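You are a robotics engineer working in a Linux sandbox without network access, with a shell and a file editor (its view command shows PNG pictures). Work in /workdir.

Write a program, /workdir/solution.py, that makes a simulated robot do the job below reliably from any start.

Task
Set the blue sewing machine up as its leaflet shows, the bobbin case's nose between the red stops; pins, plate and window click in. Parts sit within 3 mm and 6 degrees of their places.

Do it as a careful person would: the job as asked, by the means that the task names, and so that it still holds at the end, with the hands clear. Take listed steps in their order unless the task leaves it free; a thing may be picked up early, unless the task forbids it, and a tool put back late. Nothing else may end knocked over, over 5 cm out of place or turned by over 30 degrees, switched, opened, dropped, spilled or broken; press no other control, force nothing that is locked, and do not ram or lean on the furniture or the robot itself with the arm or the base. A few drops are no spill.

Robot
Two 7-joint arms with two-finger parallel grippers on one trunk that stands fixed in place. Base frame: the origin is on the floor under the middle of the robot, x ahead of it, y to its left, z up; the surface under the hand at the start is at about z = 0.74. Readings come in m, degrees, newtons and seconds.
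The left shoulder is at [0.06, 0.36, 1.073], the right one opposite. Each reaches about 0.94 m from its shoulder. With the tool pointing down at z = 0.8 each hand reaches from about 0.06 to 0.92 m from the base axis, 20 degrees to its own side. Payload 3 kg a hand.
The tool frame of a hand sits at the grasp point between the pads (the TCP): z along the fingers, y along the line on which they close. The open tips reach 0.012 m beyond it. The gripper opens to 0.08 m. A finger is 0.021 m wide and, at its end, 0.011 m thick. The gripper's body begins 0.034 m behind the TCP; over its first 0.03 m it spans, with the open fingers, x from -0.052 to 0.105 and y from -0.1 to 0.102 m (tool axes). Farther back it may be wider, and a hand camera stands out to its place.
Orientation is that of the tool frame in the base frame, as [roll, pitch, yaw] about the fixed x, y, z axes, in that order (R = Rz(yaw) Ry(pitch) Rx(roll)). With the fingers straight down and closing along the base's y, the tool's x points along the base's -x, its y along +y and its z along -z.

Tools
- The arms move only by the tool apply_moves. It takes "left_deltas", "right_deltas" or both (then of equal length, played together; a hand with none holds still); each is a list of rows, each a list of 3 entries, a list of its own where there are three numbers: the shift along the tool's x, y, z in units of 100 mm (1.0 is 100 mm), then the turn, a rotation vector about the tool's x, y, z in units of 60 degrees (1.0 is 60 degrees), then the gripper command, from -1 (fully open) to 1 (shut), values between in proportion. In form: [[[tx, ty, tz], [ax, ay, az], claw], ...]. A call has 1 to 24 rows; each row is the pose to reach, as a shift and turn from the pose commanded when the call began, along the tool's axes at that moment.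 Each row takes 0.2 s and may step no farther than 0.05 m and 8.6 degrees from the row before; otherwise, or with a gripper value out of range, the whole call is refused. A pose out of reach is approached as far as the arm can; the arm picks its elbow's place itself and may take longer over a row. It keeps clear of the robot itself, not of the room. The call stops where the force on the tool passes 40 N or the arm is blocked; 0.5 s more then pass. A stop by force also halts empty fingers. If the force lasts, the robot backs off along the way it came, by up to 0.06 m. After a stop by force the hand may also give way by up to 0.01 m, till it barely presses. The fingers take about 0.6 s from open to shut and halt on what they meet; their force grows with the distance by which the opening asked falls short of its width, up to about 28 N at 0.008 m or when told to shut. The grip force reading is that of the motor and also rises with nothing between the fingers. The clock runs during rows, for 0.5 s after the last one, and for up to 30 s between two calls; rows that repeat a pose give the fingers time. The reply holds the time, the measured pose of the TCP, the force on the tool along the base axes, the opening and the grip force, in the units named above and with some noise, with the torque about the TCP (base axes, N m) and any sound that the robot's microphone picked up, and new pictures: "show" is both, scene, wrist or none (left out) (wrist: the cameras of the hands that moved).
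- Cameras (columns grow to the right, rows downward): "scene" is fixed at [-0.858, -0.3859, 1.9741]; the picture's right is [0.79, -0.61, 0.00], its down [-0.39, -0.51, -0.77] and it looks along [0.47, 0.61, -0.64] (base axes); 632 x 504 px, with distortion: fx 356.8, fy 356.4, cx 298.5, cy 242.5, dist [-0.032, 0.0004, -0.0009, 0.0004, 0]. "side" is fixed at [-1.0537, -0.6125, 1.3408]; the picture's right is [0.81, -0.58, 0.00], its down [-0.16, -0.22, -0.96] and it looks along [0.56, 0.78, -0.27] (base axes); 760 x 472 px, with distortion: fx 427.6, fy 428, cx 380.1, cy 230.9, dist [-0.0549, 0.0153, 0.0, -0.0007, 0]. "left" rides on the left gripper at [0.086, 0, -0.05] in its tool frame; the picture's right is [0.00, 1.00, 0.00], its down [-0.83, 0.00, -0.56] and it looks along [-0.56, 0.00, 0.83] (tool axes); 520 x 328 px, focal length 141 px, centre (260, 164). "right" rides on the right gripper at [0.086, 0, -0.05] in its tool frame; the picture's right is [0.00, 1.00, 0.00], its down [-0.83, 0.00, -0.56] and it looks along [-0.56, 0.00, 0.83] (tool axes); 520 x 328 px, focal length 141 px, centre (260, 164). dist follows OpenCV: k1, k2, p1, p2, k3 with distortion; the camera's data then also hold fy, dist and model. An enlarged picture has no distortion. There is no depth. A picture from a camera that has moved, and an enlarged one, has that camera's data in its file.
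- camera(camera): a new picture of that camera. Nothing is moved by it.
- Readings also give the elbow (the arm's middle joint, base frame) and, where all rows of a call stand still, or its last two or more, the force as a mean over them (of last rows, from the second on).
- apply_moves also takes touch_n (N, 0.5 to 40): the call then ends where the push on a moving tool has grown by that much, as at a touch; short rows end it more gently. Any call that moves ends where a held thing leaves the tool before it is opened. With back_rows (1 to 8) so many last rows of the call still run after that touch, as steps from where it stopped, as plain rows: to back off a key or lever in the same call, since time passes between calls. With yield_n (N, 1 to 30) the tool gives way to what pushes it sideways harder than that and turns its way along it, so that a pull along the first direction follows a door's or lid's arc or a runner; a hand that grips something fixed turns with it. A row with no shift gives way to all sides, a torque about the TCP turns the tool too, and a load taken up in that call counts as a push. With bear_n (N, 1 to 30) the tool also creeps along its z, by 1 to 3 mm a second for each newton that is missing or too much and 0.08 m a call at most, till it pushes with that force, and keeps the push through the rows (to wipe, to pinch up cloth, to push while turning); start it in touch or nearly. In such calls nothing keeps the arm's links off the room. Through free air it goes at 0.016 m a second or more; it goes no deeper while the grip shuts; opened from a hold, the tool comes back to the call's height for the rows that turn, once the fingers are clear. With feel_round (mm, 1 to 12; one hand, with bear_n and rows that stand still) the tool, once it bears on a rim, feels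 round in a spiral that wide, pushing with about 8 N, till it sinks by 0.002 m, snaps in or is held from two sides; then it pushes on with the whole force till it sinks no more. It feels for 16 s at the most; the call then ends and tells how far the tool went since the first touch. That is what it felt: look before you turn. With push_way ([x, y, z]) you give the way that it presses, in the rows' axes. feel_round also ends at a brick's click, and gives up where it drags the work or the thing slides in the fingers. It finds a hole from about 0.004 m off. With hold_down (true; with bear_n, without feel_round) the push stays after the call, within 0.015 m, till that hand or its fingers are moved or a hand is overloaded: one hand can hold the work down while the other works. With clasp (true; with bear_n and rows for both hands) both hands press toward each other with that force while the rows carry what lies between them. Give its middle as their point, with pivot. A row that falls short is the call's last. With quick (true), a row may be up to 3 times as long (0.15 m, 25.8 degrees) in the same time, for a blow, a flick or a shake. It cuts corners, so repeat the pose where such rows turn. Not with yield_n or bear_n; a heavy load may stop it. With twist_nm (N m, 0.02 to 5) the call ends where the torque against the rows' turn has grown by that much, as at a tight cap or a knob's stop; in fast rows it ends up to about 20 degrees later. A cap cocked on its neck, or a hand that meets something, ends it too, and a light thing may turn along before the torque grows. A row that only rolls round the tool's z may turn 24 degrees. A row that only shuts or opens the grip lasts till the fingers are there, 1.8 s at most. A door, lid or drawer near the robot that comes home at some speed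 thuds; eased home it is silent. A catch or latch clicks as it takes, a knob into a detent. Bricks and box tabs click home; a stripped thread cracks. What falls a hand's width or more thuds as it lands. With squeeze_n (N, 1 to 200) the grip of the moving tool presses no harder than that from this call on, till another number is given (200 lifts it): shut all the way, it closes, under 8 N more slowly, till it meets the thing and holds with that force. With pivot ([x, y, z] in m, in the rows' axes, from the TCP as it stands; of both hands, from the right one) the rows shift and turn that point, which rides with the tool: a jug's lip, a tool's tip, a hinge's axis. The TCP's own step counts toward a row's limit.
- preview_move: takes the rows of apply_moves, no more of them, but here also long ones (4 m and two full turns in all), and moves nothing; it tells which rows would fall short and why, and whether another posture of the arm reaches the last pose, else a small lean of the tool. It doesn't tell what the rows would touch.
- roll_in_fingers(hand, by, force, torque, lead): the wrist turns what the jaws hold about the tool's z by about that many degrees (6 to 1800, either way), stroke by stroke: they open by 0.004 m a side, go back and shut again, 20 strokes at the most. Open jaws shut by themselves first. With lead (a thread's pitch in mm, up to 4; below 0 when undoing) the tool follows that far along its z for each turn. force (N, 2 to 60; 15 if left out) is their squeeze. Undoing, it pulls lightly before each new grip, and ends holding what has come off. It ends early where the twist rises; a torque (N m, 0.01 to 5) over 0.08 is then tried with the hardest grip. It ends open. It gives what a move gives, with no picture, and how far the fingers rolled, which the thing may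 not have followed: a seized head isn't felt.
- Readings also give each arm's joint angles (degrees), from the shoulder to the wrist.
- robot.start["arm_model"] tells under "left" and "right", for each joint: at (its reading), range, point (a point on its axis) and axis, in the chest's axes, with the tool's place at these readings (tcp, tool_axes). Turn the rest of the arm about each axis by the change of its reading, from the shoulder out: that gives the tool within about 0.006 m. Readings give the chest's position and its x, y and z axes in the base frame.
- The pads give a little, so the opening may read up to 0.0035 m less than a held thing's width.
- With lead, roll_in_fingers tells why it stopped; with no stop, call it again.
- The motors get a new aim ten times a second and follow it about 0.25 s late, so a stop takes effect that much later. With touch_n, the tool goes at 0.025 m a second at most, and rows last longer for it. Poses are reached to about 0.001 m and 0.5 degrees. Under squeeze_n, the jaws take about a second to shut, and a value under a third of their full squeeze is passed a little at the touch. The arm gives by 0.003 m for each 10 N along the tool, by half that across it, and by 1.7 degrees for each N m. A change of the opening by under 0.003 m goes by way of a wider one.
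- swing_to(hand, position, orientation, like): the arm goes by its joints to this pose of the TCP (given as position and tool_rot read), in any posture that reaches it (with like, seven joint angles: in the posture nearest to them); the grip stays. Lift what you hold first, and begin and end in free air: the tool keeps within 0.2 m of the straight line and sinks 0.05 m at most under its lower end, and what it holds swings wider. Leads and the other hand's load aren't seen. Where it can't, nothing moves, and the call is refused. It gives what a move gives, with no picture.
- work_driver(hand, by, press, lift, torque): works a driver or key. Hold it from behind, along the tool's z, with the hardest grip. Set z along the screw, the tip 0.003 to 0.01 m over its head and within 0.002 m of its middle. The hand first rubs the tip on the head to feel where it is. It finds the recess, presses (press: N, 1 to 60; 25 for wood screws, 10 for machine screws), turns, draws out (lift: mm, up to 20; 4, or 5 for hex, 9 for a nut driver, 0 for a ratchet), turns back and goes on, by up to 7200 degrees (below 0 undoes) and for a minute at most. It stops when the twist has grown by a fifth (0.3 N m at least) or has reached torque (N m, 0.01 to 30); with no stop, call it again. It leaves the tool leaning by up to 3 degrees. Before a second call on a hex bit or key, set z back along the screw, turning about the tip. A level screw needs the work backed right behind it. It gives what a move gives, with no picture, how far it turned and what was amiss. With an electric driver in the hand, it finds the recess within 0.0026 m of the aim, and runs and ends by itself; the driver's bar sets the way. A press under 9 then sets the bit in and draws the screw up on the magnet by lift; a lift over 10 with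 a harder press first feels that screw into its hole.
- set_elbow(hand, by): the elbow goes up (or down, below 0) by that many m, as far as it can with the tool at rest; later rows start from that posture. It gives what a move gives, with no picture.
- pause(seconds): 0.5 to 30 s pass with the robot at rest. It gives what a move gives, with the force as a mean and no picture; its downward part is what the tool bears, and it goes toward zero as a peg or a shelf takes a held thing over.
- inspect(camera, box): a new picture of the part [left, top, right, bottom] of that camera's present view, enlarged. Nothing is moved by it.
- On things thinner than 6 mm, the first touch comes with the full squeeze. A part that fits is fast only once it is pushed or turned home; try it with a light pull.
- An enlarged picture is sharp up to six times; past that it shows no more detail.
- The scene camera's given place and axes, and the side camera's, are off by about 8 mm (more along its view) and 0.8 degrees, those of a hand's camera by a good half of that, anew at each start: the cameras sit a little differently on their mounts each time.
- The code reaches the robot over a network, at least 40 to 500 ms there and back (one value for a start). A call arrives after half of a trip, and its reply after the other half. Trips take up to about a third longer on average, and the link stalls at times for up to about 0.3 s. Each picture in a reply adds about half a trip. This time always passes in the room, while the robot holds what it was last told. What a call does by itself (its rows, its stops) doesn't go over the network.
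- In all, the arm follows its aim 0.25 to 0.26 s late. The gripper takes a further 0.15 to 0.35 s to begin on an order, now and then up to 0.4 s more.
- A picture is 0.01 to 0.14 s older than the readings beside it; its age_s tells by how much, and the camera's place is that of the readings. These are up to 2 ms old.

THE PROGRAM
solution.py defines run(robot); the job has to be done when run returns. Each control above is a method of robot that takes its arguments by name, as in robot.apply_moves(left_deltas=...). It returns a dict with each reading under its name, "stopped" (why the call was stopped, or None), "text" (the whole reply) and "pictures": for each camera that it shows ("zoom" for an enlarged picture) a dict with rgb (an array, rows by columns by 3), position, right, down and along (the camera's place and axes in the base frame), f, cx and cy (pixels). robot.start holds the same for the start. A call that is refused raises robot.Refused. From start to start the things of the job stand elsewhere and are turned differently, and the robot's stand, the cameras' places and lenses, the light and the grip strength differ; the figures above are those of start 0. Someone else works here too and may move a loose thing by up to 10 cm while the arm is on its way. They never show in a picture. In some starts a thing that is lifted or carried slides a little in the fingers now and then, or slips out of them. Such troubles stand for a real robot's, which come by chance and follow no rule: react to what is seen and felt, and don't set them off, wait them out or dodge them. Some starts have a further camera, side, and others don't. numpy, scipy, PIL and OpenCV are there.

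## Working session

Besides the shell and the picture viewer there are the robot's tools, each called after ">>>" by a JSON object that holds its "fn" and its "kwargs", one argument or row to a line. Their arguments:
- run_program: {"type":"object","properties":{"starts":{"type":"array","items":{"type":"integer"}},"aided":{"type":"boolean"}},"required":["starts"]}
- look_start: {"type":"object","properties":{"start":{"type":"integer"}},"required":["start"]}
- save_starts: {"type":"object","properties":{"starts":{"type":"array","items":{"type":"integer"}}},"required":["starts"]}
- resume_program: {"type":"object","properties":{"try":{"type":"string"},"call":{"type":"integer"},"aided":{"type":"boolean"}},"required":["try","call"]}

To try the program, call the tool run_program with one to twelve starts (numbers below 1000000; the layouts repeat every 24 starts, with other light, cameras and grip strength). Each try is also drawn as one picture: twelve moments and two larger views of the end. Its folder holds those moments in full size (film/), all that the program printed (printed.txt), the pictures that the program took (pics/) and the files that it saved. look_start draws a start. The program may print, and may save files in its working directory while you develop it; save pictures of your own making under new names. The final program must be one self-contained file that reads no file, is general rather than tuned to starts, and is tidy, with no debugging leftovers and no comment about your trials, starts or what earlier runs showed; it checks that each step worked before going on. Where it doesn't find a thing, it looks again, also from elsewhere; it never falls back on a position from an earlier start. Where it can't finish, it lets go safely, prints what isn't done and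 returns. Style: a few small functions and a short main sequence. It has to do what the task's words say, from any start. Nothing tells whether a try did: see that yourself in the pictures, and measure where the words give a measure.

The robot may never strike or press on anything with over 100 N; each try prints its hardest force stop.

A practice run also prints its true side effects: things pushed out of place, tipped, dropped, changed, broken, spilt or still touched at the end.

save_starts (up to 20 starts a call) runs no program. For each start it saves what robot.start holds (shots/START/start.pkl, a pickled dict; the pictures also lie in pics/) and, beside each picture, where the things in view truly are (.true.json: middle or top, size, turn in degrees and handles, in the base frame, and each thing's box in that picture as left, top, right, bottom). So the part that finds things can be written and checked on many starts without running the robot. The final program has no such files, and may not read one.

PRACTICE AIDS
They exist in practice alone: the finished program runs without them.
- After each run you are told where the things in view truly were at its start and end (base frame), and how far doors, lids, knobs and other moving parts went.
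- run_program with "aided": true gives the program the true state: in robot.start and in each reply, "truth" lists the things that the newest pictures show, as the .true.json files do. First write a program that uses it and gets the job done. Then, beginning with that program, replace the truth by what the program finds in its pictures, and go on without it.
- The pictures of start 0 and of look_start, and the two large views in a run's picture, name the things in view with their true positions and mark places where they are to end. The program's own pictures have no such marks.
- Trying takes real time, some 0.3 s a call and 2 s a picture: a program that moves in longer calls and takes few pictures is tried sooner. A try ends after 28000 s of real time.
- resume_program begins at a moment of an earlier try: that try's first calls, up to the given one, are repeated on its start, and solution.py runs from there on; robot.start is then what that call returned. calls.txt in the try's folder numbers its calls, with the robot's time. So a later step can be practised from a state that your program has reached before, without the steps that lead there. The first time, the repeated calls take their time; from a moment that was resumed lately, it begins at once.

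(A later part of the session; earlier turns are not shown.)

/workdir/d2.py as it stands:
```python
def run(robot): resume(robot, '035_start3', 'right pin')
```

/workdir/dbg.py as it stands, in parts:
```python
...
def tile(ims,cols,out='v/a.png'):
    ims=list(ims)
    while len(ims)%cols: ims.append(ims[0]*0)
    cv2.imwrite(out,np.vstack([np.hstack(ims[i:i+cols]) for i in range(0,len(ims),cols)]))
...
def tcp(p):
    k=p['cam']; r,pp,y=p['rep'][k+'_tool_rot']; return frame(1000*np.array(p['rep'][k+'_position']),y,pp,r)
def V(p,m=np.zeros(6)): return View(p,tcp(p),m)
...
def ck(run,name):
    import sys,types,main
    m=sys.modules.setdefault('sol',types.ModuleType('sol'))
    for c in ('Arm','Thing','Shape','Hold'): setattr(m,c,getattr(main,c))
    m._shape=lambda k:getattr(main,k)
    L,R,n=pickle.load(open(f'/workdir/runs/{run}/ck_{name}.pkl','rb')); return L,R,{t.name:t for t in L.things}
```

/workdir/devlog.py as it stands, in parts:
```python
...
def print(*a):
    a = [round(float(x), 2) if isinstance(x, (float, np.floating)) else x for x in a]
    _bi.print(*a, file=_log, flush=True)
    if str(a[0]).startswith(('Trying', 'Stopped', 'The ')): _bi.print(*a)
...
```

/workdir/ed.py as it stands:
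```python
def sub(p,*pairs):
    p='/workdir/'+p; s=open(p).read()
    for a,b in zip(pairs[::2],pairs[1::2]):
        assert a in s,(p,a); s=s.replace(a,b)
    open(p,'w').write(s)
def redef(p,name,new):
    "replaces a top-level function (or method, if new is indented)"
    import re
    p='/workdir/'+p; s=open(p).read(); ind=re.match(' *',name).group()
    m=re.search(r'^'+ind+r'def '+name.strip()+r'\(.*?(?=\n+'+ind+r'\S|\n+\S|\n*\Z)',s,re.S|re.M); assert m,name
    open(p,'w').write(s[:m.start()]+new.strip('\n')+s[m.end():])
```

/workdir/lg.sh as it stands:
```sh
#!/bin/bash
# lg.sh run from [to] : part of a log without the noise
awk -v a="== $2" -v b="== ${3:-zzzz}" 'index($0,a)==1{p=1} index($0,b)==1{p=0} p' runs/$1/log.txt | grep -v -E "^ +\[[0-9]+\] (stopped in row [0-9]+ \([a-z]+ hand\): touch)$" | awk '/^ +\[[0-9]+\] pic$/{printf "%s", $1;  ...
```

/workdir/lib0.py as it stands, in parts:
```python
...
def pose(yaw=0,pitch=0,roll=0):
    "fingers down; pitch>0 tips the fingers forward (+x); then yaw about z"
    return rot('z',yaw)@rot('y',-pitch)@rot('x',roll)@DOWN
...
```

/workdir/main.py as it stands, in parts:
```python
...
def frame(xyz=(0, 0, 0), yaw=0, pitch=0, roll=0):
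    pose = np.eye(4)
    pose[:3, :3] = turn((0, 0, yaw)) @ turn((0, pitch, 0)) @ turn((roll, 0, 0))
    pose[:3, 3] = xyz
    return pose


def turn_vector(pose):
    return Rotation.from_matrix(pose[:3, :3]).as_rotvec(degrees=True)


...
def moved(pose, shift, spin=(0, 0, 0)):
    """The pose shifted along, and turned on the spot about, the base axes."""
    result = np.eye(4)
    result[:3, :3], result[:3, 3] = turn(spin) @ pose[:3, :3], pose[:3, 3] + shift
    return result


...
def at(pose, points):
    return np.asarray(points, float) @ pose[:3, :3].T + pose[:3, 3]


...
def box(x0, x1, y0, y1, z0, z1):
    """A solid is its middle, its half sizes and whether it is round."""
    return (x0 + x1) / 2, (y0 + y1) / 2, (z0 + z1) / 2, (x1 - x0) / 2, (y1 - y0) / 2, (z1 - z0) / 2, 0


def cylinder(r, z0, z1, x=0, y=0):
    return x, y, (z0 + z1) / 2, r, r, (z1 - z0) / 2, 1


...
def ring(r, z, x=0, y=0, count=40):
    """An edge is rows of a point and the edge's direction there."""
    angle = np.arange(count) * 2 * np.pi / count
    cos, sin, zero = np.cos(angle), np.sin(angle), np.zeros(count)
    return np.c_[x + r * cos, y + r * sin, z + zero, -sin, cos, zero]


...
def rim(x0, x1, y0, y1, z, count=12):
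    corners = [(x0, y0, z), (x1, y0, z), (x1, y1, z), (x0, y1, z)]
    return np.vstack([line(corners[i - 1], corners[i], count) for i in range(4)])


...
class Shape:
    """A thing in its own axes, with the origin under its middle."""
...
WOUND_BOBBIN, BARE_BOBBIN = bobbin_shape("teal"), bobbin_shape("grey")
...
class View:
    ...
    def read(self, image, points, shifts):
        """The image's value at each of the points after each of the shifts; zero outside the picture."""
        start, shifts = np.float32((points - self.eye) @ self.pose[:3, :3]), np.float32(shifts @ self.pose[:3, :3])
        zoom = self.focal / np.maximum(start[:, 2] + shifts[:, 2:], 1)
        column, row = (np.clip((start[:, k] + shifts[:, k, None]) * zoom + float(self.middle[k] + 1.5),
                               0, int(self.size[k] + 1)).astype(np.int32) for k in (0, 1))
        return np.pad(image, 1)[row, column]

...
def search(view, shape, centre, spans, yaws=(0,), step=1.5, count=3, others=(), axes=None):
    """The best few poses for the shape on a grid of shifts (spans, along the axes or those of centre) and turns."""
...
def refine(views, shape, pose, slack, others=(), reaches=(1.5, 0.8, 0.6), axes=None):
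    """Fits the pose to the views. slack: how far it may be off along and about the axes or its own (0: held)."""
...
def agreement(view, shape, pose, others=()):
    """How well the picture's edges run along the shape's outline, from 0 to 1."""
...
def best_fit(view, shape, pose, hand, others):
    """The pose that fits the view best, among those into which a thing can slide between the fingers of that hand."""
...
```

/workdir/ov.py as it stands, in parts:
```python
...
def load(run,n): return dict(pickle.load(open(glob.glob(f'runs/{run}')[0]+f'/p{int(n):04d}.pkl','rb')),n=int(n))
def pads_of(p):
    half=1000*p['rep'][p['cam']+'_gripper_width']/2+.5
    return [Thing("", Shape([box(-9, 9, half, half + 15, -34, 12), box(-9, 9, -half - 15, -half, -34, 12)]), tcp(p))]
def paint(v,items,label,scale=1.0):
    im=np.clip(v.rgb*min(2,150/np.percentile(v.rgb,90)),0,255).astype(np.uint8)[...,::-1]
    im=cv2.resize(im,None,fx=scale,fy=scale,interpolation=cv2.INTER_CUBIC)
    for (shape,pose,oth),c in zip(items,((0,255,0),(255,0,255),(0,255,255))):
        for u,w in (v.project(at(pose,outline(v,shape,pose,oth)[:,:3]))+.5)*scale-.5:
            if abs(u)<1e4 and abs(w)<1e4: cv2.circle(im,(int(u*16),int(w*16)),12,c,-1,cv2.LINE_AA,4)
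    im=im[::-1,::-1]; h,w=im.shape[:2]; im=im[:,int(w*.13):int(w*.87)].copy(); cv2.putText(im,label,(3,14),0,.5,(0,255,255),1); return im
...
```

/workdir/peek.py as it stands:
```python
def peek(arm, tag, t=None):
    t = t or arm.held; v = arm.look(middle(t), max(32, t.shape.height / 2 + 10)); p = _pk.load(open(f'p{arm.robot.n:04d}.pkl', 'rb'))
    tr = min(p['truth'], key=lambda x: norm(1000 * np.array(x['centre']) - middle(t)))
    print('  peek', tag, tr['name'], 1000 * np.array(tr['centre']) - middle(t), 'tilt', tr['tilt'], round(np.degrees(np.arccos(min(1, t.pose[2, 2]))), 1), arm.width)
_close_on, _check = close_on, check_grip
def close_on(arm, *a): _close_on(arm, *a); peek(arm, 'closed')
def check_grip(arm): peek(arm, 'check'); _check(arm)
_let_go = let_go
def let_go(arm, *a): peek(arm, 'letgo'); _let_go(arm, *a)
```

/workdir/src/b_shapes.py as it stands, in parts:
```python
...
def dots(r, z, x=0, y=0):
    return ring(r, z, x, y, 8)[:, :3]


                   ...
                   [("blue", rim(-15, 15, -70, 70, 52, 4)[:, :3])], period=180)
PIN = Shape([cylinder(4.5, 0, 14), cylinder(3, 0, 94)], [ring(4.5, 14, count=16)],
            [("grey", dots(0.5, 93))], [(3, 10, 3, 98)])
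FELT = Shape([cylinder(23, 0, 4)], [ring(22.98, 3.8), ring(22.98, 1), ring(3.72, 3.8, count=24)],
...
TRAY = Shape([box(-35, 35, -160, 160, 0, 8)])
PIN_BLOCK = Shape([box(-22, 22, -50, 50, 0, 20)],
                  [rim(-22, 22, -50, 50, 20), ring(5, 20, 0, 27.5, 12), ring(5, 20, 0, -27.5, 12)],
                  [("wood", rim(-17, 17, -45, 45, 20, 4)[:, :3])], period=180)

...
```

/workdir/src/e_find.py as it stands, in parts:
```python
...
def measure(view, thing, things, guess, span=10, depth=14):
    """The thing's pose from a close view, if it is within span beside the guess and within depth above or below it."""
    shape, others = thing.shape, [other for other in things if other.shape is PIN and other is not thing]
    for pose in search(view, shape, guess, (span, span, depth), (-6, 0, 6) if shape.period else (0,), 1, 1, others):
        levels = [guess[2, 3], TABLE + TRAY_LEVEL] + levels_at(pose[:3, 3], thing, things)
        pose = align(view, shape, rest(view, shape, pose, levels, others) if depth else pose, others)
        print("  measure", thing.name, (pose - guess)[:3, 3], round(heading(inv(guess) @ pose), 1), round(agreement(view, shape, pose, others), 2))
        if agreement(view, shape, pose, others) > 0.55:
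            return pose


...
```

```bash
cd /workdir && cat > t26.py <<'E'
from ov import *
def true_pose(p):
    t=p['things'][p['held']]
    tr=min(p['truth'],key=lambda x:norm(1000*np.array(x['centre'])-at(t,(0,0,47))))
    return moved(t,1000*np.array(tr['centre'])-at(t,(0,0,47)))
ims=[]
for n in (244,248,256,264):
    p=load('036_start3',n); v=V(p,p['mount']); P=true_pose(p)
    sh=Shape([cylinder(4.5,0,14),cylinder(2.8,0,94)],[ring(4.5,14,count=16),ring(4.5,0,count=16),ring(2,93.2,count=12)],[],[(2.8,10,2.8,98),(4.5,0,4.5,14)])
    im=paint(v,[(sh,P,pads_of(p))],str(n),2.6)
    h,w=im.shape[:2]; ims.append(im[:,w//2-150:w//2+150]); print(im.shape)
tile(ims,4)
E
python3 t26.py
```

```text
(853, 1001, 3)
(853, 1001, 3)
(853, 1001, 3)
(853, 1001, 3)
```

View /workdir/v/a.png

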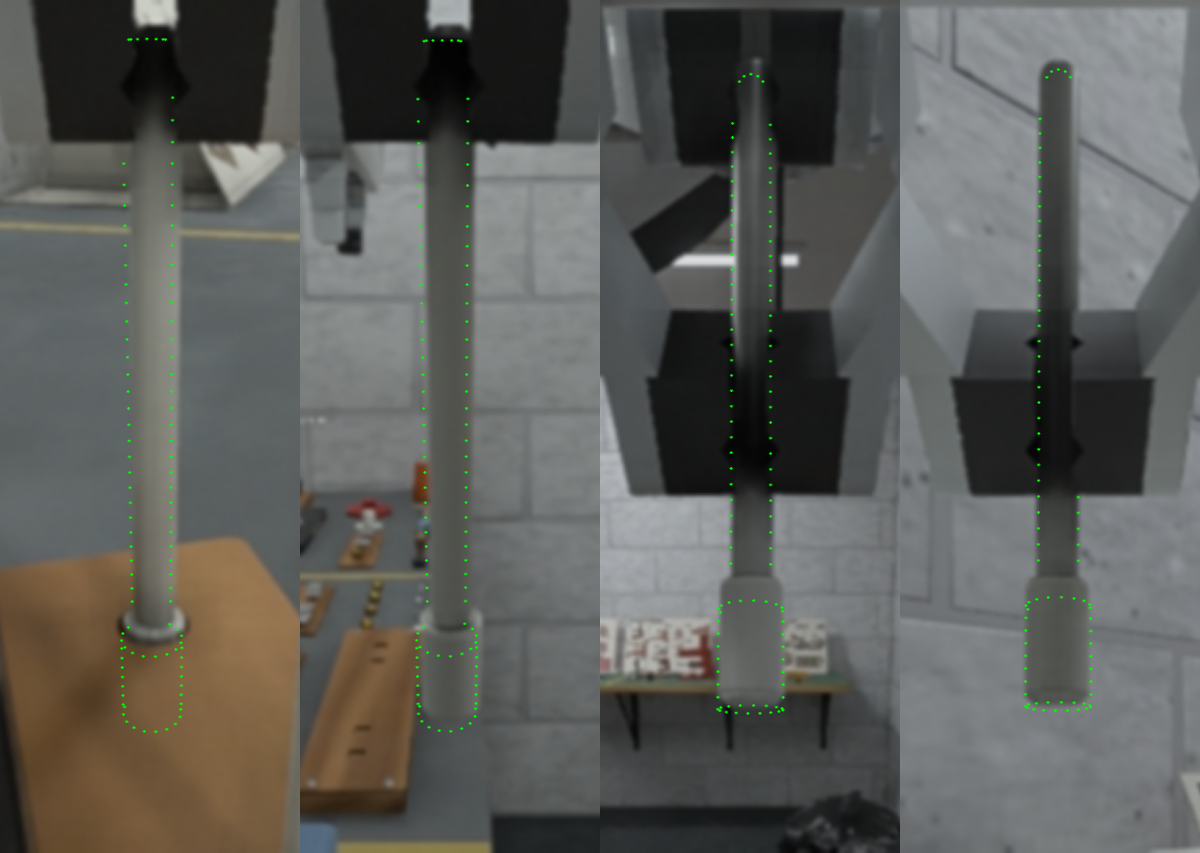

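```bash
cd /workdir && cat > t26.py <<'E'
from ov import *
def true_pose(p):
    t=p['things'][p['held']]
    tr=min(p['truth'],key=lambda x:norm(1000*np.array(x['centre'])-at(t,(0,0,47))))
    return moved(t,1000*np.array(tr['centre'])-at(t,(0,0,47)))
for r in (2.8,2.9,3.0):
  ims=[]
  for n in (244,248,256,264):
    p=load('036_start3',n); v=V(p,p['mount']); P=true_pose(p)
    sh=Shape([cylinder(4.5,0,17),cylinder(r,0,93.5)],[ring(4.3,17,count=24),ring(4.1,0.3,count=24),ring(1.8,94,count=16)],[],[(r,15,r,98),(4.5,0,4.5,17)])
    o=pads_of(p); out=[]
    for d in ((0,0,0),(4,0,0),(0,0,4),(-3,0,-3)):
        B=best_fit(v,sh,moved(P,tcp(p)[:3,:3]@d),tcp(p),o)
        out.append((at(inv(P)@B,(0,0,0)).round(1),round(turn_vector(inv(tcp(p))@B@inv(P)@tcp(p))[1],1),round(agreement(v,sh,B,o),2)))
    print(r,n,*out)
    im=paint(v,[(sh,B,o)],str(n),2.6)
    h,w=im.shape[:2]; ims.append(im[:,w//2-150:w//2+150])
tile(ims,4)
E
python3 t26.py | sed 's/array//g; s/np.float64//g'
```

```text
2.8 244 (([0.1, 0.9, 0.3]), (-2.2), (0.48)) (([0.2, 0.9, 0.3]), (-1.9), (0.48)) (([0.1, 0.9, 0.3]), (-2.3), (0.48)) (([-0.2,  1.1,  0.3]), (-3.0), (0.48))
2.8 248 (([-0.2,  0.9,  0.6]), (0.2), (0.6)) (([-0.1,  0.9,  0.6]), (0.4), (0.6)) (([-0.4,  1.1,  0.6]), (-0.2), (0.6)) (([0.1, 0.8, 0.7]), (0.8), (0.62))
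2.8 256 (([ 0.5, -0.3,  0.5]), (-1.0), (0.48)) (([ 0.7, -0.4,  0.6]), (-0.2), (0.48)) (([ 0.7, -0.4,  0.6]), (-0.1), (0.48)) (([-0.2, -0.2,  0.2]), (-4.6), (0.48))
2.8 264 (([ 2.2, -1. ,  0.6]), (-1.7), (0.64)) (([ 2.2, -1. ,  0.6]), (-1.7), (0.64)) (([ 2.2, -1.1,  0.6]), (-1.7), (0.64)) (([ 2.2, -1. ,  0.6]), (-1.7), (0.64))
2.9 244 (([-0.2,  1. ,  0.3]), (-3.1), (0.48)) (([0.1, 0.8, 0.3]), (-3.2), (0.48)) (([-0.2,  1. ,  0.3]), (-3.0), (0.48)) (([-0.2,  1. ,  0.3]), (-3.0), (0.47))
2.9 248 (([0.1, 0.8, 0.7]), (1.0), (0.61)) (([0.1, 0.8, 0.7]), (1.1), (0.61)) (([0.3, 0.7, 0.7]), (1.7), (0.6)) (([0.1, 0.8, 0.7]), (1.1), (0.61))
2.9 256 (([ 0.5, -0.4,  0.5]), (-1.0), (0.49)) (([ 0.1, -0.1,  0.9]), (7.6), (0.51)) (([ 0.7, -0.4,  0.7]), (0.5), (0.5)) (([ 0.2, -0.1,  1. ]), (7.5), (0.51))
2.9 264 (([ 2.2, -1.1,  0.6]), (-1.6), (0.61)) (([ 2.2, -1.1,  0.6]), (-1.6), (0.61)) (([ 2.2, -1.1,  0.6]), (-1.7), (0.61)) (([ 2.2, -1.1,  0.6]), (-1.6), (0.61))
3.0 244 (([-0.1,  0.9,  0.3]), (-2.5), (0.48)) (([-0.1,  0.8,  0.3]), (-2.4), (0.48)) (([-0.1,  0.9,  0.3]), (-2.6), (0.48)) (([-0.1,  0.9,  0.3]), (-2.6), (0.48))
3.0 248 (([0.3, 0.6, 0.7]), (1.6), (0.57)) (([0.3, 0.6, 0.7]), (1.7), (0.57)) (([0.3, 0.6, 0.7]), (1.8), (0.57)) (([0.3, 0.6, 0.7]), (1.7), (0.57))
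3.0 256 (([ 0.7, -0.4,  0.6]), (0.2), (0.54)) (([ 0.7, -0.4,  0.7]), (0.6), (0.55)) (([ 0.9, -0.6,  0.8]), (2.2), (0.51)) (([-0.3, -0.3,  0.1]), (-4.6), (0.51))
3.0 264 (([ 2.3, -1.1,  0.6]), (-1.7), (0.64)) (([ 2.3, -1.1,  0.6]), (-1.7), (0.64)) (([ 2.4, -1.2,  0.7]), (-1.7), (0.63)) (([ 2.3, -1.1,  0.6]), (-1.7), (0.64))
```

```bash
cd /workdir && python3 - <<'E'
from ed import *
sub('src/b_shapes.py','''PIN = Shape([cylinder(4.5, 0, 14), cylinder(3, 0, 94)], [ring(4.5, 14, count=16)],
            [("grey", dots(0.5, 93))], [(3, 10, 3, 98)])''','''PIN = Shape([cylinder(4.5, 0, 17.3), cylinder(2.85, 0, 94)],
            [ring(4.3, 17.4, count=24), ring(4.1, 0.7, count=24), ring(1.8, 94.4, count=16)],
            [("grey", dots(0.5, 93))], [(2.85, 15, 2.85, 98), (4.5, 0, 4.5, 17)])''',
'''PIN_BLOCK = Shape([box(-22, 22, -50, 50, 0, 20)],
                  [rim(-22, 22, -50, 50, 20), ring(5, 20, 0, 27.5, 12), ring(5, 20, 0, -27.5, 12)],
                  [("wood", rim(-17, 17, -45, 45, 20, 4)[:, :3])], period=180)''','''PIN_BLOCK = Shape([box(-22, 22, -50, 50, 0, 22)],
                  [rim(-22, 22, -49.5, 49.5, 21.5), ring(5, 22, 0, 27.5, 12), ring(5, 22, 0, -27.5, 12)],
                  [("wood", rim(-17, 17, -45, 45, 22, 4)[:, :3])], period=180)''')
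sub('src/e_find.py','''[other for other in things if other.shape is PIN and other is not thing]''','''[other for other in things if other.shape in (PIN, PIN_BLOCK)
                                  and other is not thing and other.pose is not None]''')
E
echo "def run(robot): resume(robot,'035_start3','right pin',last=None)" > d2.py; ./build.sh devlog.py d1.py peek.py d2.py; cat > t27.py <<'E'
from ov import *
p=load('036_start3',238); v=V(p,p['mount']); L,R,T=ck('035_start3','rightpin')
print(T['right pin'].pose[:3,3], measure(v,T['right pin'],L.things,T['right pin'].pose,10,0)[:3,3])
E
python3 t27.py
```

```text
  measure right pin [-0.54  0.35  0.  ] -0.0 0.83
[811.12  81.09 746.  ] [810.58  81.43 746.  ]
```

>>> {"fn": "resume_program", "kwargs": {
  "try": "035_start3",
  "call": 235,
  "aided": true
}}

```text
start 3: the program ran to its end; ended at 1273 s after 400 calls; force stops 1, the hardest at 40 N; side effects: none; picture: runs/037_start3/film.png
truly, at the start (base frame, m): rotary hook middle [0.519, 0.085, 0.746], turned -6.0 degrees; bobbin case middle [0.577, 0.064, 0.746], turned -169.0 degrees; wound bobbin middle [0.596, 0.196, 0.746], turned -100.0 degrees; bare bobbin middle [0.607, 0.25, 0.746], turned -116.0 degrees; flat-bed attachment middle [0.535, 0.307, 0.766], turned 88.0 degrees; spool felt middle [0.682, 0.254, 0.755], turned -87.0 degrees; spool felt middle [0.685, 0.184, 0.755], turned -87.0 degrees; sewing cone middle [0.827, 0.391, 0.788], turned 163.0 degrees; thread spool middle [0.678, 0.07, 0.768], turned 73.0 degrees; spool holder middle [0.822, 0.199, 0.746], turned -157.0 degrees; hook plate middle [0.675, 0.389, 0.755], turned -87.0 degrees; bobbin window middle [0.679, 0.309, 0.758], turned -87.0 degrees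; spool pin middle [0.785, 0.129, 0.793], turned -62.0 degrees; spool pin middle [0.811, 0.081, 0.793], turned -62.0 degrees; blue sewing machine stitch dial middle [0.665, -0.262, 0.875], turned to 0.0 degrees (shut 0.0, open 240.0); blue sewing machine middle [0.658, -0.15, 0.869], turned -90.0 degrees
truly, at the end (base frame, m): bare bobbin middle [0.697, -0.278, 0.989], turned -40.0 degrees; flat-bed attachment middle [0.585, -0.075, 0.786], turned 90.0 degrees; spool felt middle [0.71, -0.13, 0.982], turned -116.0 degrees; spool felt middle [0.71, -0.21, 0.982], turned -118.0 degrees; sewing cone middle [0.711, -0.13, 1.032], turned -107.0 degrees; thread spool middle [0.711, -0.21, 1.012], turned 117.0 degrees; spool holder middle [0.822, 0.199, 0.746], turned -157.0 degrees; hook plate middle [0.64, -0.045, 0.81], turned -90.0 degrees; bobbin window middle [0.64, -0.045, 0.815], turned 89.0 degrees; spool pin middle [0.71, -0.13, 1.01], turned -165.0 degrees; spool pin middle [0.71, -0.21, 1.01], turned 165.0 degrees; blue sewing machine handwheel middle [0.708, -0.324, 0.925], turned to -0.0 degrees (shut 0.0, open 360.0); blue sewing machine stitch dial middle [0.665, -0.262, 0.875], turned to 0.0 degrees (shut 0.0, open 240.0); stiffener strip middle [0.685, -0.575, 0.754], turned -90.0 degrees; small parts board middle [0.68, 0.299, 0.746], turned -87.0 degrees
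truly, parts that move: blue sewing machine stitch dial turns from 0 (shut) to 240 (open) degrees: 0 at the start, 0 to 0 on the way, 0 at the end; blue sewing machine handwheel turns from 0 (shut) to 360 (open) degrees: -0 at the start, -0 to -0 on the way, -0 at the end
Trying again: the fingers missed the left felt.
Trying again: the bare bobbin is not where it should be.
Trying again: the fingers missed the bare bobbin.
Trying again: the fingers missed the bare bobbin.
Trying again: the fingers missed the bare bobbin.
Trying again: the fingers missed the bare bobbin.
Stopped: the bare bobbin could not be fitted
```

```bash
cd /workdir && ./lg.sh 037_start3 "right pin" | cut -c1-200 | head -170
```

```text
== right pin: call 235, clock 457, cpu 1
  left way (255, 30, (0, 0)) 11.4 (150, 30, (0, 0)) 12
[238]  measure right pin [-0.34  0.66  0.  ] -0.0 0.84
  width 4.5
[244]  peek closed spool pin [-0.78 -0.74  0.  ] tilt 0 0.0 4.5
[248]  peek check spool pin [ 0.11 -1.29  0.58] tilt 15 14.7 4.5
[249]  held 4.5 agree 0.44 0.58 shift 0.89 [-0.36 -3.21 -0.23] [-0.14 -0.24 -0.  ]
  width 4.8
[255]  peek closed spool pin [0.46 2.15 0.75] tilt 15 14.4 4.8
[263]  peek check spool pin [ 1.63 -1.01  1.81] tilt 0 0.4 4.8
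[264]  held 4.8 agree 0.58 0.65 shift 0.83 [ 0.74 -0.83  0.32] [0.27 0.47 0.  ]
  lowered [-0.79  0.11 13.12]
   [271] the right tool went since the first touch: [-0.0001, -0.0001, -0.0053] / heard: snap / stopped in row 3 (right hand): it sank and bears again, or is held from tw
  lowered [-0.99 -0.09  0.12]
[273]  peek letgo spool pin [0.61 0.13 0.88] tilt 0 0.1 4.8
== left pin: call 275, clock 535, cpu 7
  left way (240, 40, (0, 0)) 12.0 (165, 40, (0, 0)) 12
[281]  measure left pin [-0.85  0.62  0.  ] -0.0 0.81
  width 4.4
[287]  peek closed spool pin [ 0.72 -1.19  0.  ] tilt 0 0.0 4.4
[291]  peek check spool pin [-0.67 -0.79  0.63] tilt 15 15.0 4.4
[292]  held 4.4 agree 0.3 0.55 shift 1.48 [-0.52  7.55  0.82] [-2.27 -8.46  0.01]
  width 4.6
[299]  peek closed spool pin [-0.11 -1.28 -1.51] tilt 15 6.2 4.6
[306]  peek check spool pin [-1.67  0.76 -1.79] tilt 9 0.3 4.4
[307]  held 4.4 agree 0.55 0.62 shift 2.15 [-5.5   1.39 -0.92] [ 1.92  7.12 -0.  ]
  lowered [ 1.76 -0.32 17.18]
   [314] the right tool went since the first touch: [-0.0002, 0.0002, -0.0063] / heard: snap / stopped in row 3 (right hand): it sank and bears again, or is held from two
  lowered [ 1.76 -0.72  1.28]
[317]  peek letgo spool pin [-1.12  0.75 -1.49] tilt 1 0.3 4.4
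== left felt: call 319, clock 620, cpu 13
  left way (30, 0, (0, 0)) 5.3 (0, 0, (0, 0)) 4.5
[325]  measure left felt [-0.32 -0.78  0.  ] 0.0 0.93
  width 44.9
[331]  peek closed spool felt [-0.14  0.44  0.  ] tilt 1 0.0 44.9
[335]  peek check spool felt [-0.3  -0.13  0.1 ] tilt 1 0.2 44.9
[336]  held 44.9 agree 0.43 0.82 shift 0.78 [ 0.08 -0.46  0.61] [-0.   -0.48 -0.  ]
  put down [0.07 0.22 2.32]
[339]  peek letgo spool felt [ 0.03  0.25 -0.32] tilt 1 0.4 44.9
  right way (0, 0, (0, 0)) 4.5 (0, 0, (0, 0)) 12.0
[346]  measure left felt [-0.22  1.15  0.  ] -0.0 0.98
   [351] stopped in row 1 (right hand): the force on the tool passed its limit at 40 N (the readings are from after the stop)
  width 49.6
Trying again: the fingers missed the left felt.
[358]spot left felt 0.97 [508. -19. 740.]
  right way (0, 0, (0, 0)) 4.6 (0, 0, (0, 0)) 12.0
[361]  measure left felt [ 0.12 -1.17  0.  ] 0.0 0.99
  width 44.9
[367]  peek closed spool felt [ 0.08 -0.64  1.  ] tilt 1 0.0 44.9
[371]  peek check spool felt [-0.92 -0.01  1.3 ] tilt 1 0.0 44.9
[372]  held 44.9 agree 0.39 0.73 shift 0.83 [ 0.28 -0.15  0.71] [ 0.   -0.37  0.  ]
  lowered [-0.15  1.   34.21]
  lowered [ 0.05 -0.5  34.61]
[382]  peek letgo spool felt [-0.24  0.48  0.39] tilt 1 0.3 44.9
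[385]  measure left felt [-0.05  0.01  0.  ] -0.0 0.88
== right felt: call 385, clock 749, cpu 39
  left way (30, 0, (0, 0)) 5.3 (0, 0, (0, 0)) 4.5
[390]  measure right felt [-0.59 -0.53  0.  ] 0.0 0.93
  width 44.7
[396]  peek closed spool felt [-0.08  0.16  0.  ] tilt 0 0.0 44.7
[400]  peek check spool felt [ 0.7 -0.3 -0.2] tilt 1 0.2 44.7
[401]  held 44.7 agree 0.38 0.84 shift 0.94 [ 0.8  -0.51  0.35] [-0.   -0.26  0.  ]
  put down [-0.74  0.39  0.15]
[404]  peek letgo spool felt [-0.19  0.11 -0.15] tilt 0 0.1 44.7
  right way (0, 0, (0, 0)) 4.5 (0, 0, (0, 0)) 12.0
[411]  measure right felt [-1.51 -0.21  0.  ] -0.0 0.99
  width 44.7
[417]  peek closed spool felt [-0.41 -0.27  0.  ] tilt 1 0.0 44.7
[421]  peek check spool felt [-0.11 -0.21  0.4 ] tilt 1 0.0 44.7
[422]  held 44.7 agree 0.68 0.75 shift 0.4 [ 0.45 -0.13  0.13] [ 0.   -0.44  0.  ]
  lowered [ 0.83 -0.36 35.8 ]
[430]  peek letgo spool felt [-0.23  0.33  0.2 ] tilt 1 0.4 44.7
[433]  measure right felt [ 0.38 -0.2  -0.7 ] -0.0 0.9
== spool: call 433, clock 841, cpu 59
  right way (135, -45, (0, 0)) 10.5 (180, -45, (0, 0)) 10.8
[437]  measure spool [ 0.39 -0.06  0.  ] 0.0 0.8
  width 26.7
[443]  peek closed thread spool [ 0.44 -0.08 -0.1 ] tilt 0 0.0 26.7
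[447]  peek check thread spool [ 0.43  0.15 -0.69] tilt 0 0.2 26.7
[448]  held 26.7 agree 0.78 0.76 shift 0.15 [ 0.06  0.11 -0.24] [-0.   -0.11 -0.  ]
  lowered [-0.65 -1.11  0.6 ]
  lowered [-0.15 -0.11  0.5 ]
[458]  peek letgo thread spool [ 0.68  0.1  -0.62] tilt 1 0.4 26.6
[461]  measure spool [0.49 0.14 0.  ] -0.0 0.77
== cone: call 461, clock 901, cpu 68
  left way (0, 15, (0, 0)) 11.4 (0, 15, (0, 0)) 11.4
[467]  measure cone [-0.2  -0.04  0.  ] 0.0 0.96
  width 28.0
[473]  peek closed sewing cone [0.02 0.32 0.2 ] tilt 0 0.0 28.0
[477]  peek check sewing cone [0.02 0.07 0.1 ] tilt 0 0.1 28.0
[478]  held 28.0 agree 0.67 0.86 shift 0.8 [-0.07 -0.71  0.09] [0.   1.18 0.  ]
  put down [-0.67  0.12  0.3 ]
[481]  peek letgo sewing cone [-1.19  0.48 -0.1 ] tilt 1 0.1 28.0
  right way (30, -35, (0, 0)) 12.0 (120, -35, (0, 0)) 12.0
[488]  measure cone [-0.67  0.99  0.  ] -0.0 0.81
  width 27.4
[494]  peek closed sewing cone [-0.25 -0.47  0.2 ] tilt 0 0.0 27.4
[498]  peek check sewing cone [-0.69 -1.23 -0.31] tilt 0 0.1 27.4
[499]  held 27.4 agree 0.84 0.95 shift 0.58 [-0.23 -0.57 -0.27] [-0.11 -0.06 -0.  ]
  lowered [ 0.64 -0.17  0.13]
[507]  peek letgo sewing cone [0.19 0.15 0.07] tilt 0 0.1 27.4
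[510]  measure cone [0.45 0.21 0.  ] -0.0 0.97
== bare bobbin: call 510, clock 1012, cpu 97
  right way (195, -35, (0, 0)) 12.0 (270, -35, (0, 0)) 12.0
[513]  measure bare bobbin [-0.73  0.2   0.  ] 0.0 0.98
  width 19.2
[519]  peek closed bare bobbin [ 0.38 -0.4   0.15] tilt 1 0.0 19.2
[525]  peek check bare bobbin [ 0.29  0.58 -0.25] tilt 1 0.1 19.2
[526]  held 19.2 agree 0.35 0.54 shift 0.85 [-0.22 -1.87 -1.3 ] [-6.57  0.02  0.01]
  lowered [ 0.52  0.47 14.73]
   [533] the right tool went since the first touch: [-0.0012, -0.001, -0.0153] / stopped in row 3 (right hand): it sank and bears again, or is held from two sides
  lowered [-0.78 -0.53 -0.57]
[535]  peek letgo bare bobbin [0.08 0.54 1.41] tilt 1 0.3 19.2
[538]  measure bare bobbin [ -1.49  -2.96 -12.3 ] -0.0 0.4
Trying again: the bare bobbin is not where it should be.
[544]  measure bare bobbin [-1.9   6.86  0.  ] -0.0 0.52
[547]spot bare bobbin 0.5 None
[552][555][558][561]spot bare bobbin 0.56 [817. 203. 753.]
  left way (300, 15, (0, 0)) 8.5 (0, 15, (0, 0)) 11.4
[564]  measure bare bobbin [1.16 0.82 0.  ] -0.0 0.72
  width 0.1
Trying again: the fingers missed the bare bobbin.
[576]spot bare bobbin 0.64 [815. 201. 758.]
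  left way (315, 15, (0, 0)) 11.4 (0, 15, (0, 0)) 11.4
[579]  measure bare bobbin [ 2.    1.66 -5.3 ] 0.0 0.76
  width 0.0
Trying again: the fingers missed the bare bobbin.
[591]spot bare bobbin 0.5 None
[594][597][600][603]spot bare bobbin 0.52 [817. 206. 753.]
  left way (300, 15, (0, 0)) 8.6 (0, 15, (0, 0)) 11.4
[606]  measure bare bobbin [ 0.62 -1.27  0.  ] -0.0 0.69
  width 0.0
Trying again: the fingers missed the bare bobbin.
[617]spot bare bobbin 0.64 [813. 197. 758.]
  left way (0, 15, (0, 0)) 11.4 (0, 15, (0, 0)) 11.4
[620]  measure bare bobbin [-1.26  0.49  0.  ] 0.0 0.81
  width 0.0
Trying again: the fingers missed the bare bobbin.
[633]spot bare bobbin 0.57 [815. 197. 753.]
Stopped: the bare bobbin could not be fitted
== end: call 635, clock 1273, cpu 180
```

```bash
cd /workdir && grep -E "^ *(3[89][0-9]|40[0-9])\b" runs/037_start3/calls.txt | cut -c1-200 | head -24; python3 ov.py 037_3:292 037_3:307 037_3:526 037_3:535 037_3:538:"bare bobbin" 037_3:544 037_3:564:"bare bobbin" 037_3:510:cone
```

```text
380 743.0 s apply_moves
381 745.4 s apply_moves
382 745.6 s inspect
383 747.1 s apply_moves
384 748.8 s apply_moves
385 749.0 s inspect
386 761.1 s preview_move
387 764.7 s apply_moves
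388 765.1 s preview_move
389 768.6 s apply_moves
390 768.8 s inspect
391 769.4 s preview_move
392 770.9 s apply_moves
393 773.2 s apply_moves
394 775.6 s apply_moves
395 777.6 s apply_moves
396 777.8 s inspect
397 779.1 s apply_moves
398 779.8 s preview_move
399 783.5 s apply_moves
400 783.6 s inspect
401 783.9 s inspect
402 786.4 s apply_moves
403 788.6 s apply_moves
```

View /workdir/v/a.png

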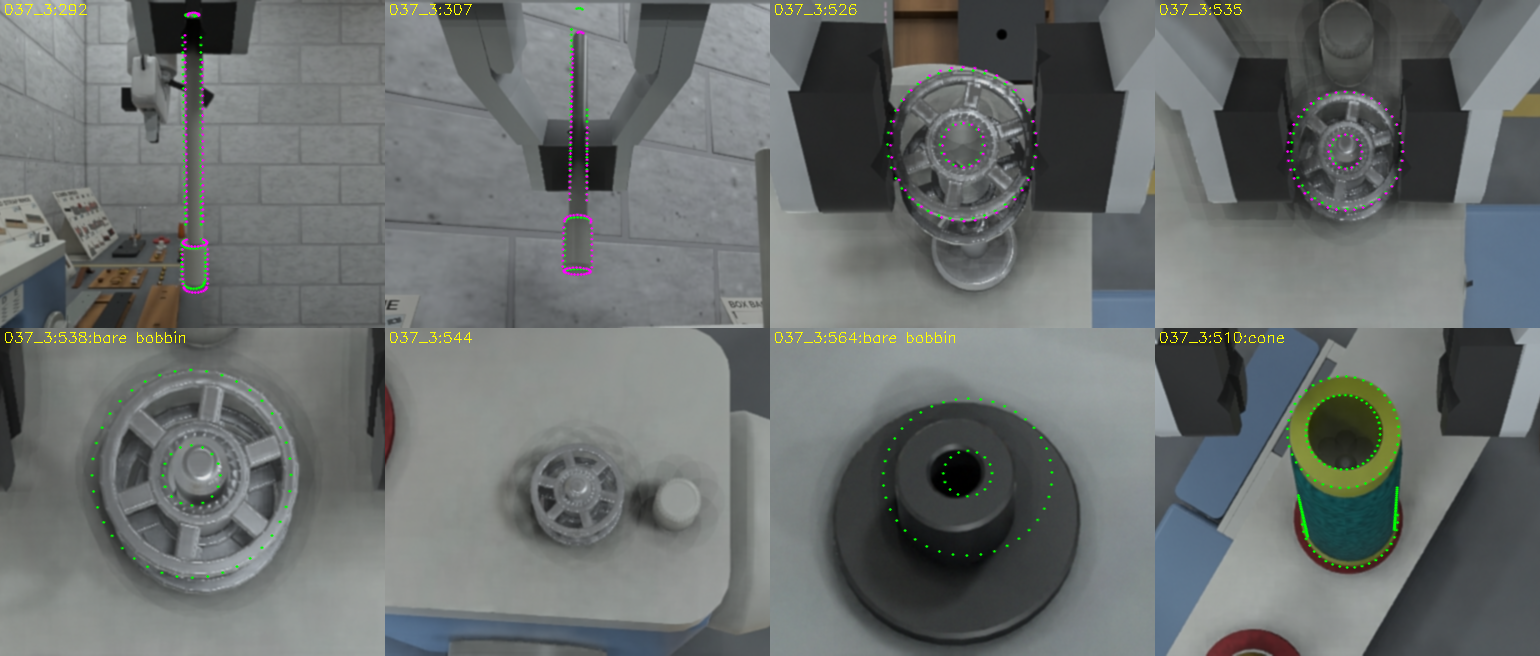

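```bash
cd /workdir && cat > t28.py <<'E'
from ov import *
def prof(run,n,name,sh,guess=None):
    p=load(run,n); v=V(p,p['mount']); P=p['things'][name] if guess is None else guess
    P=refine([v],sh,P,(3,3,0,0,0,0))
    out=[]
    for r in np.arange(2.5,11.1,0.25):
        s=Shape([cylinder(1,0,1)],[ring(r,11.6)]); out.append(agreement(v,s,P))
    print(n,P[:3,3].round(1),' '.join(f'{100*a:3.0f}' for a in out))
print(' '*24,' '.join(f'{10*r:3.0f}' for r in np.arange(2.5,11.1,0.25)))
prof('037_start3',513,'bare bobbin',BARE_BOBBIN)
prof('037_start3',538,'bare bobbin',BARE_BOBBIN,frame((697,-278.5,983)))
prof('037_start3',544,'bare bobbin',BARE_BOBBIN,frame((697,-278.5,983)))
prof('037_start3',526,'bare bobbin',BARE_BOBBIN)
for run in ('035_start0','035_start3','035_start5'):
    import re
    t=open(f'runs/{run}/log.txt').read()
    n=int(re.search(r'\[(\d+)\] pic\n  measure wound',t)[1]); prof(run,n,'wound bobbin',WOUND_BOBBIN)
E
python3 t28.py; grep -n -A12 "measure left felt \[-0.22" runs/037_start3/log.txt | cut -c1-250; sed -n 344,353p runs/037_start3/calls.txt
```

```text
                          25  28  30  32  35  38  40  42  45  48  50  52  55  58  60  62  65  68  70  72  75  78  80  82  85  88  90  92  95  98 100 102 105 108 110
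513 [606.6 250.4 740. ]  51  95 100  99  93   9  90  96  81  94  78  49  38 -15 -32 -33 -34 -26 -18  -2 -15  31  53  65  61  66  83  63  78  96  97  98  95  47  40
538 [ 696.9 -277.8  983. ]  19  36  44  43  22  18  28  58  35  29  49  40  15 -12  -1   4   1  -8 -14 -17 -17 -14 -10  37  61  60  34  36  40  39  59  53  31  30  31
544 [ 697.8 -278.1  983. ]  37  10   8  20  22  21   9  20  33  49  63  51  19  -8 -27 -41 -32 -21 -17   2   3 -10  -1  42  62  64  56  41  34  39  61  71  48  34  23
526 [ 697.6 -277.4 1017.4] -11 -10  13  24  15   8  68  69  35  67  72  36  10 -12 -14 -17 -19 -15  -9  -8 -11 -17   7  42  42  50  45  43  56  36  30  50  55  27  16
113 [560.8 227.9 740. ]  22  72  93  82  58  11  31  56  63  67  55  58  37   8 -15 -20 -30 -39 -38 -30 -17  -4  18  52  66  73  72  28  44  79  98  99  97  75  35
111 [596.1 195.9 740. ]  23  80  96  93  51  52  75  89  71  73  45  55  44  14 -13 -28 -39 -37 -24 -15 -10  -3  23  50  72  68  63  45  62  74  91  99  98  74  36
124 [588.7 199.2 740. ]  46  81  96  97  71  10  57  89  58  76  58  61  50  15  -9 -23 -28 -39 -33 -21 -13  -9   6  46  68  66  69  37  48  75  74  98  98  79  31
67:  measure left felt [-0.22  1.15  0.  ] -0.0 0.98
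68-   [351] stopped in row 1 (right hand): the force on the tool passed its limit at 40 N (the readings are from after the stop)
69-  width 49.6
70-Trying again: the fingers missed the left felt.
71-   [358] pic
72-spot left felt 0.97 [508. -19. 740.]
73-  right way (0, 0, (0, 0)) 4.6 (0, 0, (0, 0)) 12.0
74-   [361] pic
75-  measure left felt [ 0.12 -1.17  0.  ] 0.0 0.99
76-  width 44.9
77-   [367] pic
78-  peek closed spool felt [ 0.08 -0.64  1.  ] tilt 1 0.0 44.9
79-   [371] pic
344 672.7 s preview_move
345 677.0 s apply_moves
346 677.1 s inspect
347 677.7 s preview_move
348 679.6 s apply_moves
349 681.9 s apply_moves
350 684.4 s apply_moves
351 685.4 s apply_moves
352 686.4 s apply_moves
353 688.3 s apply_moves
```

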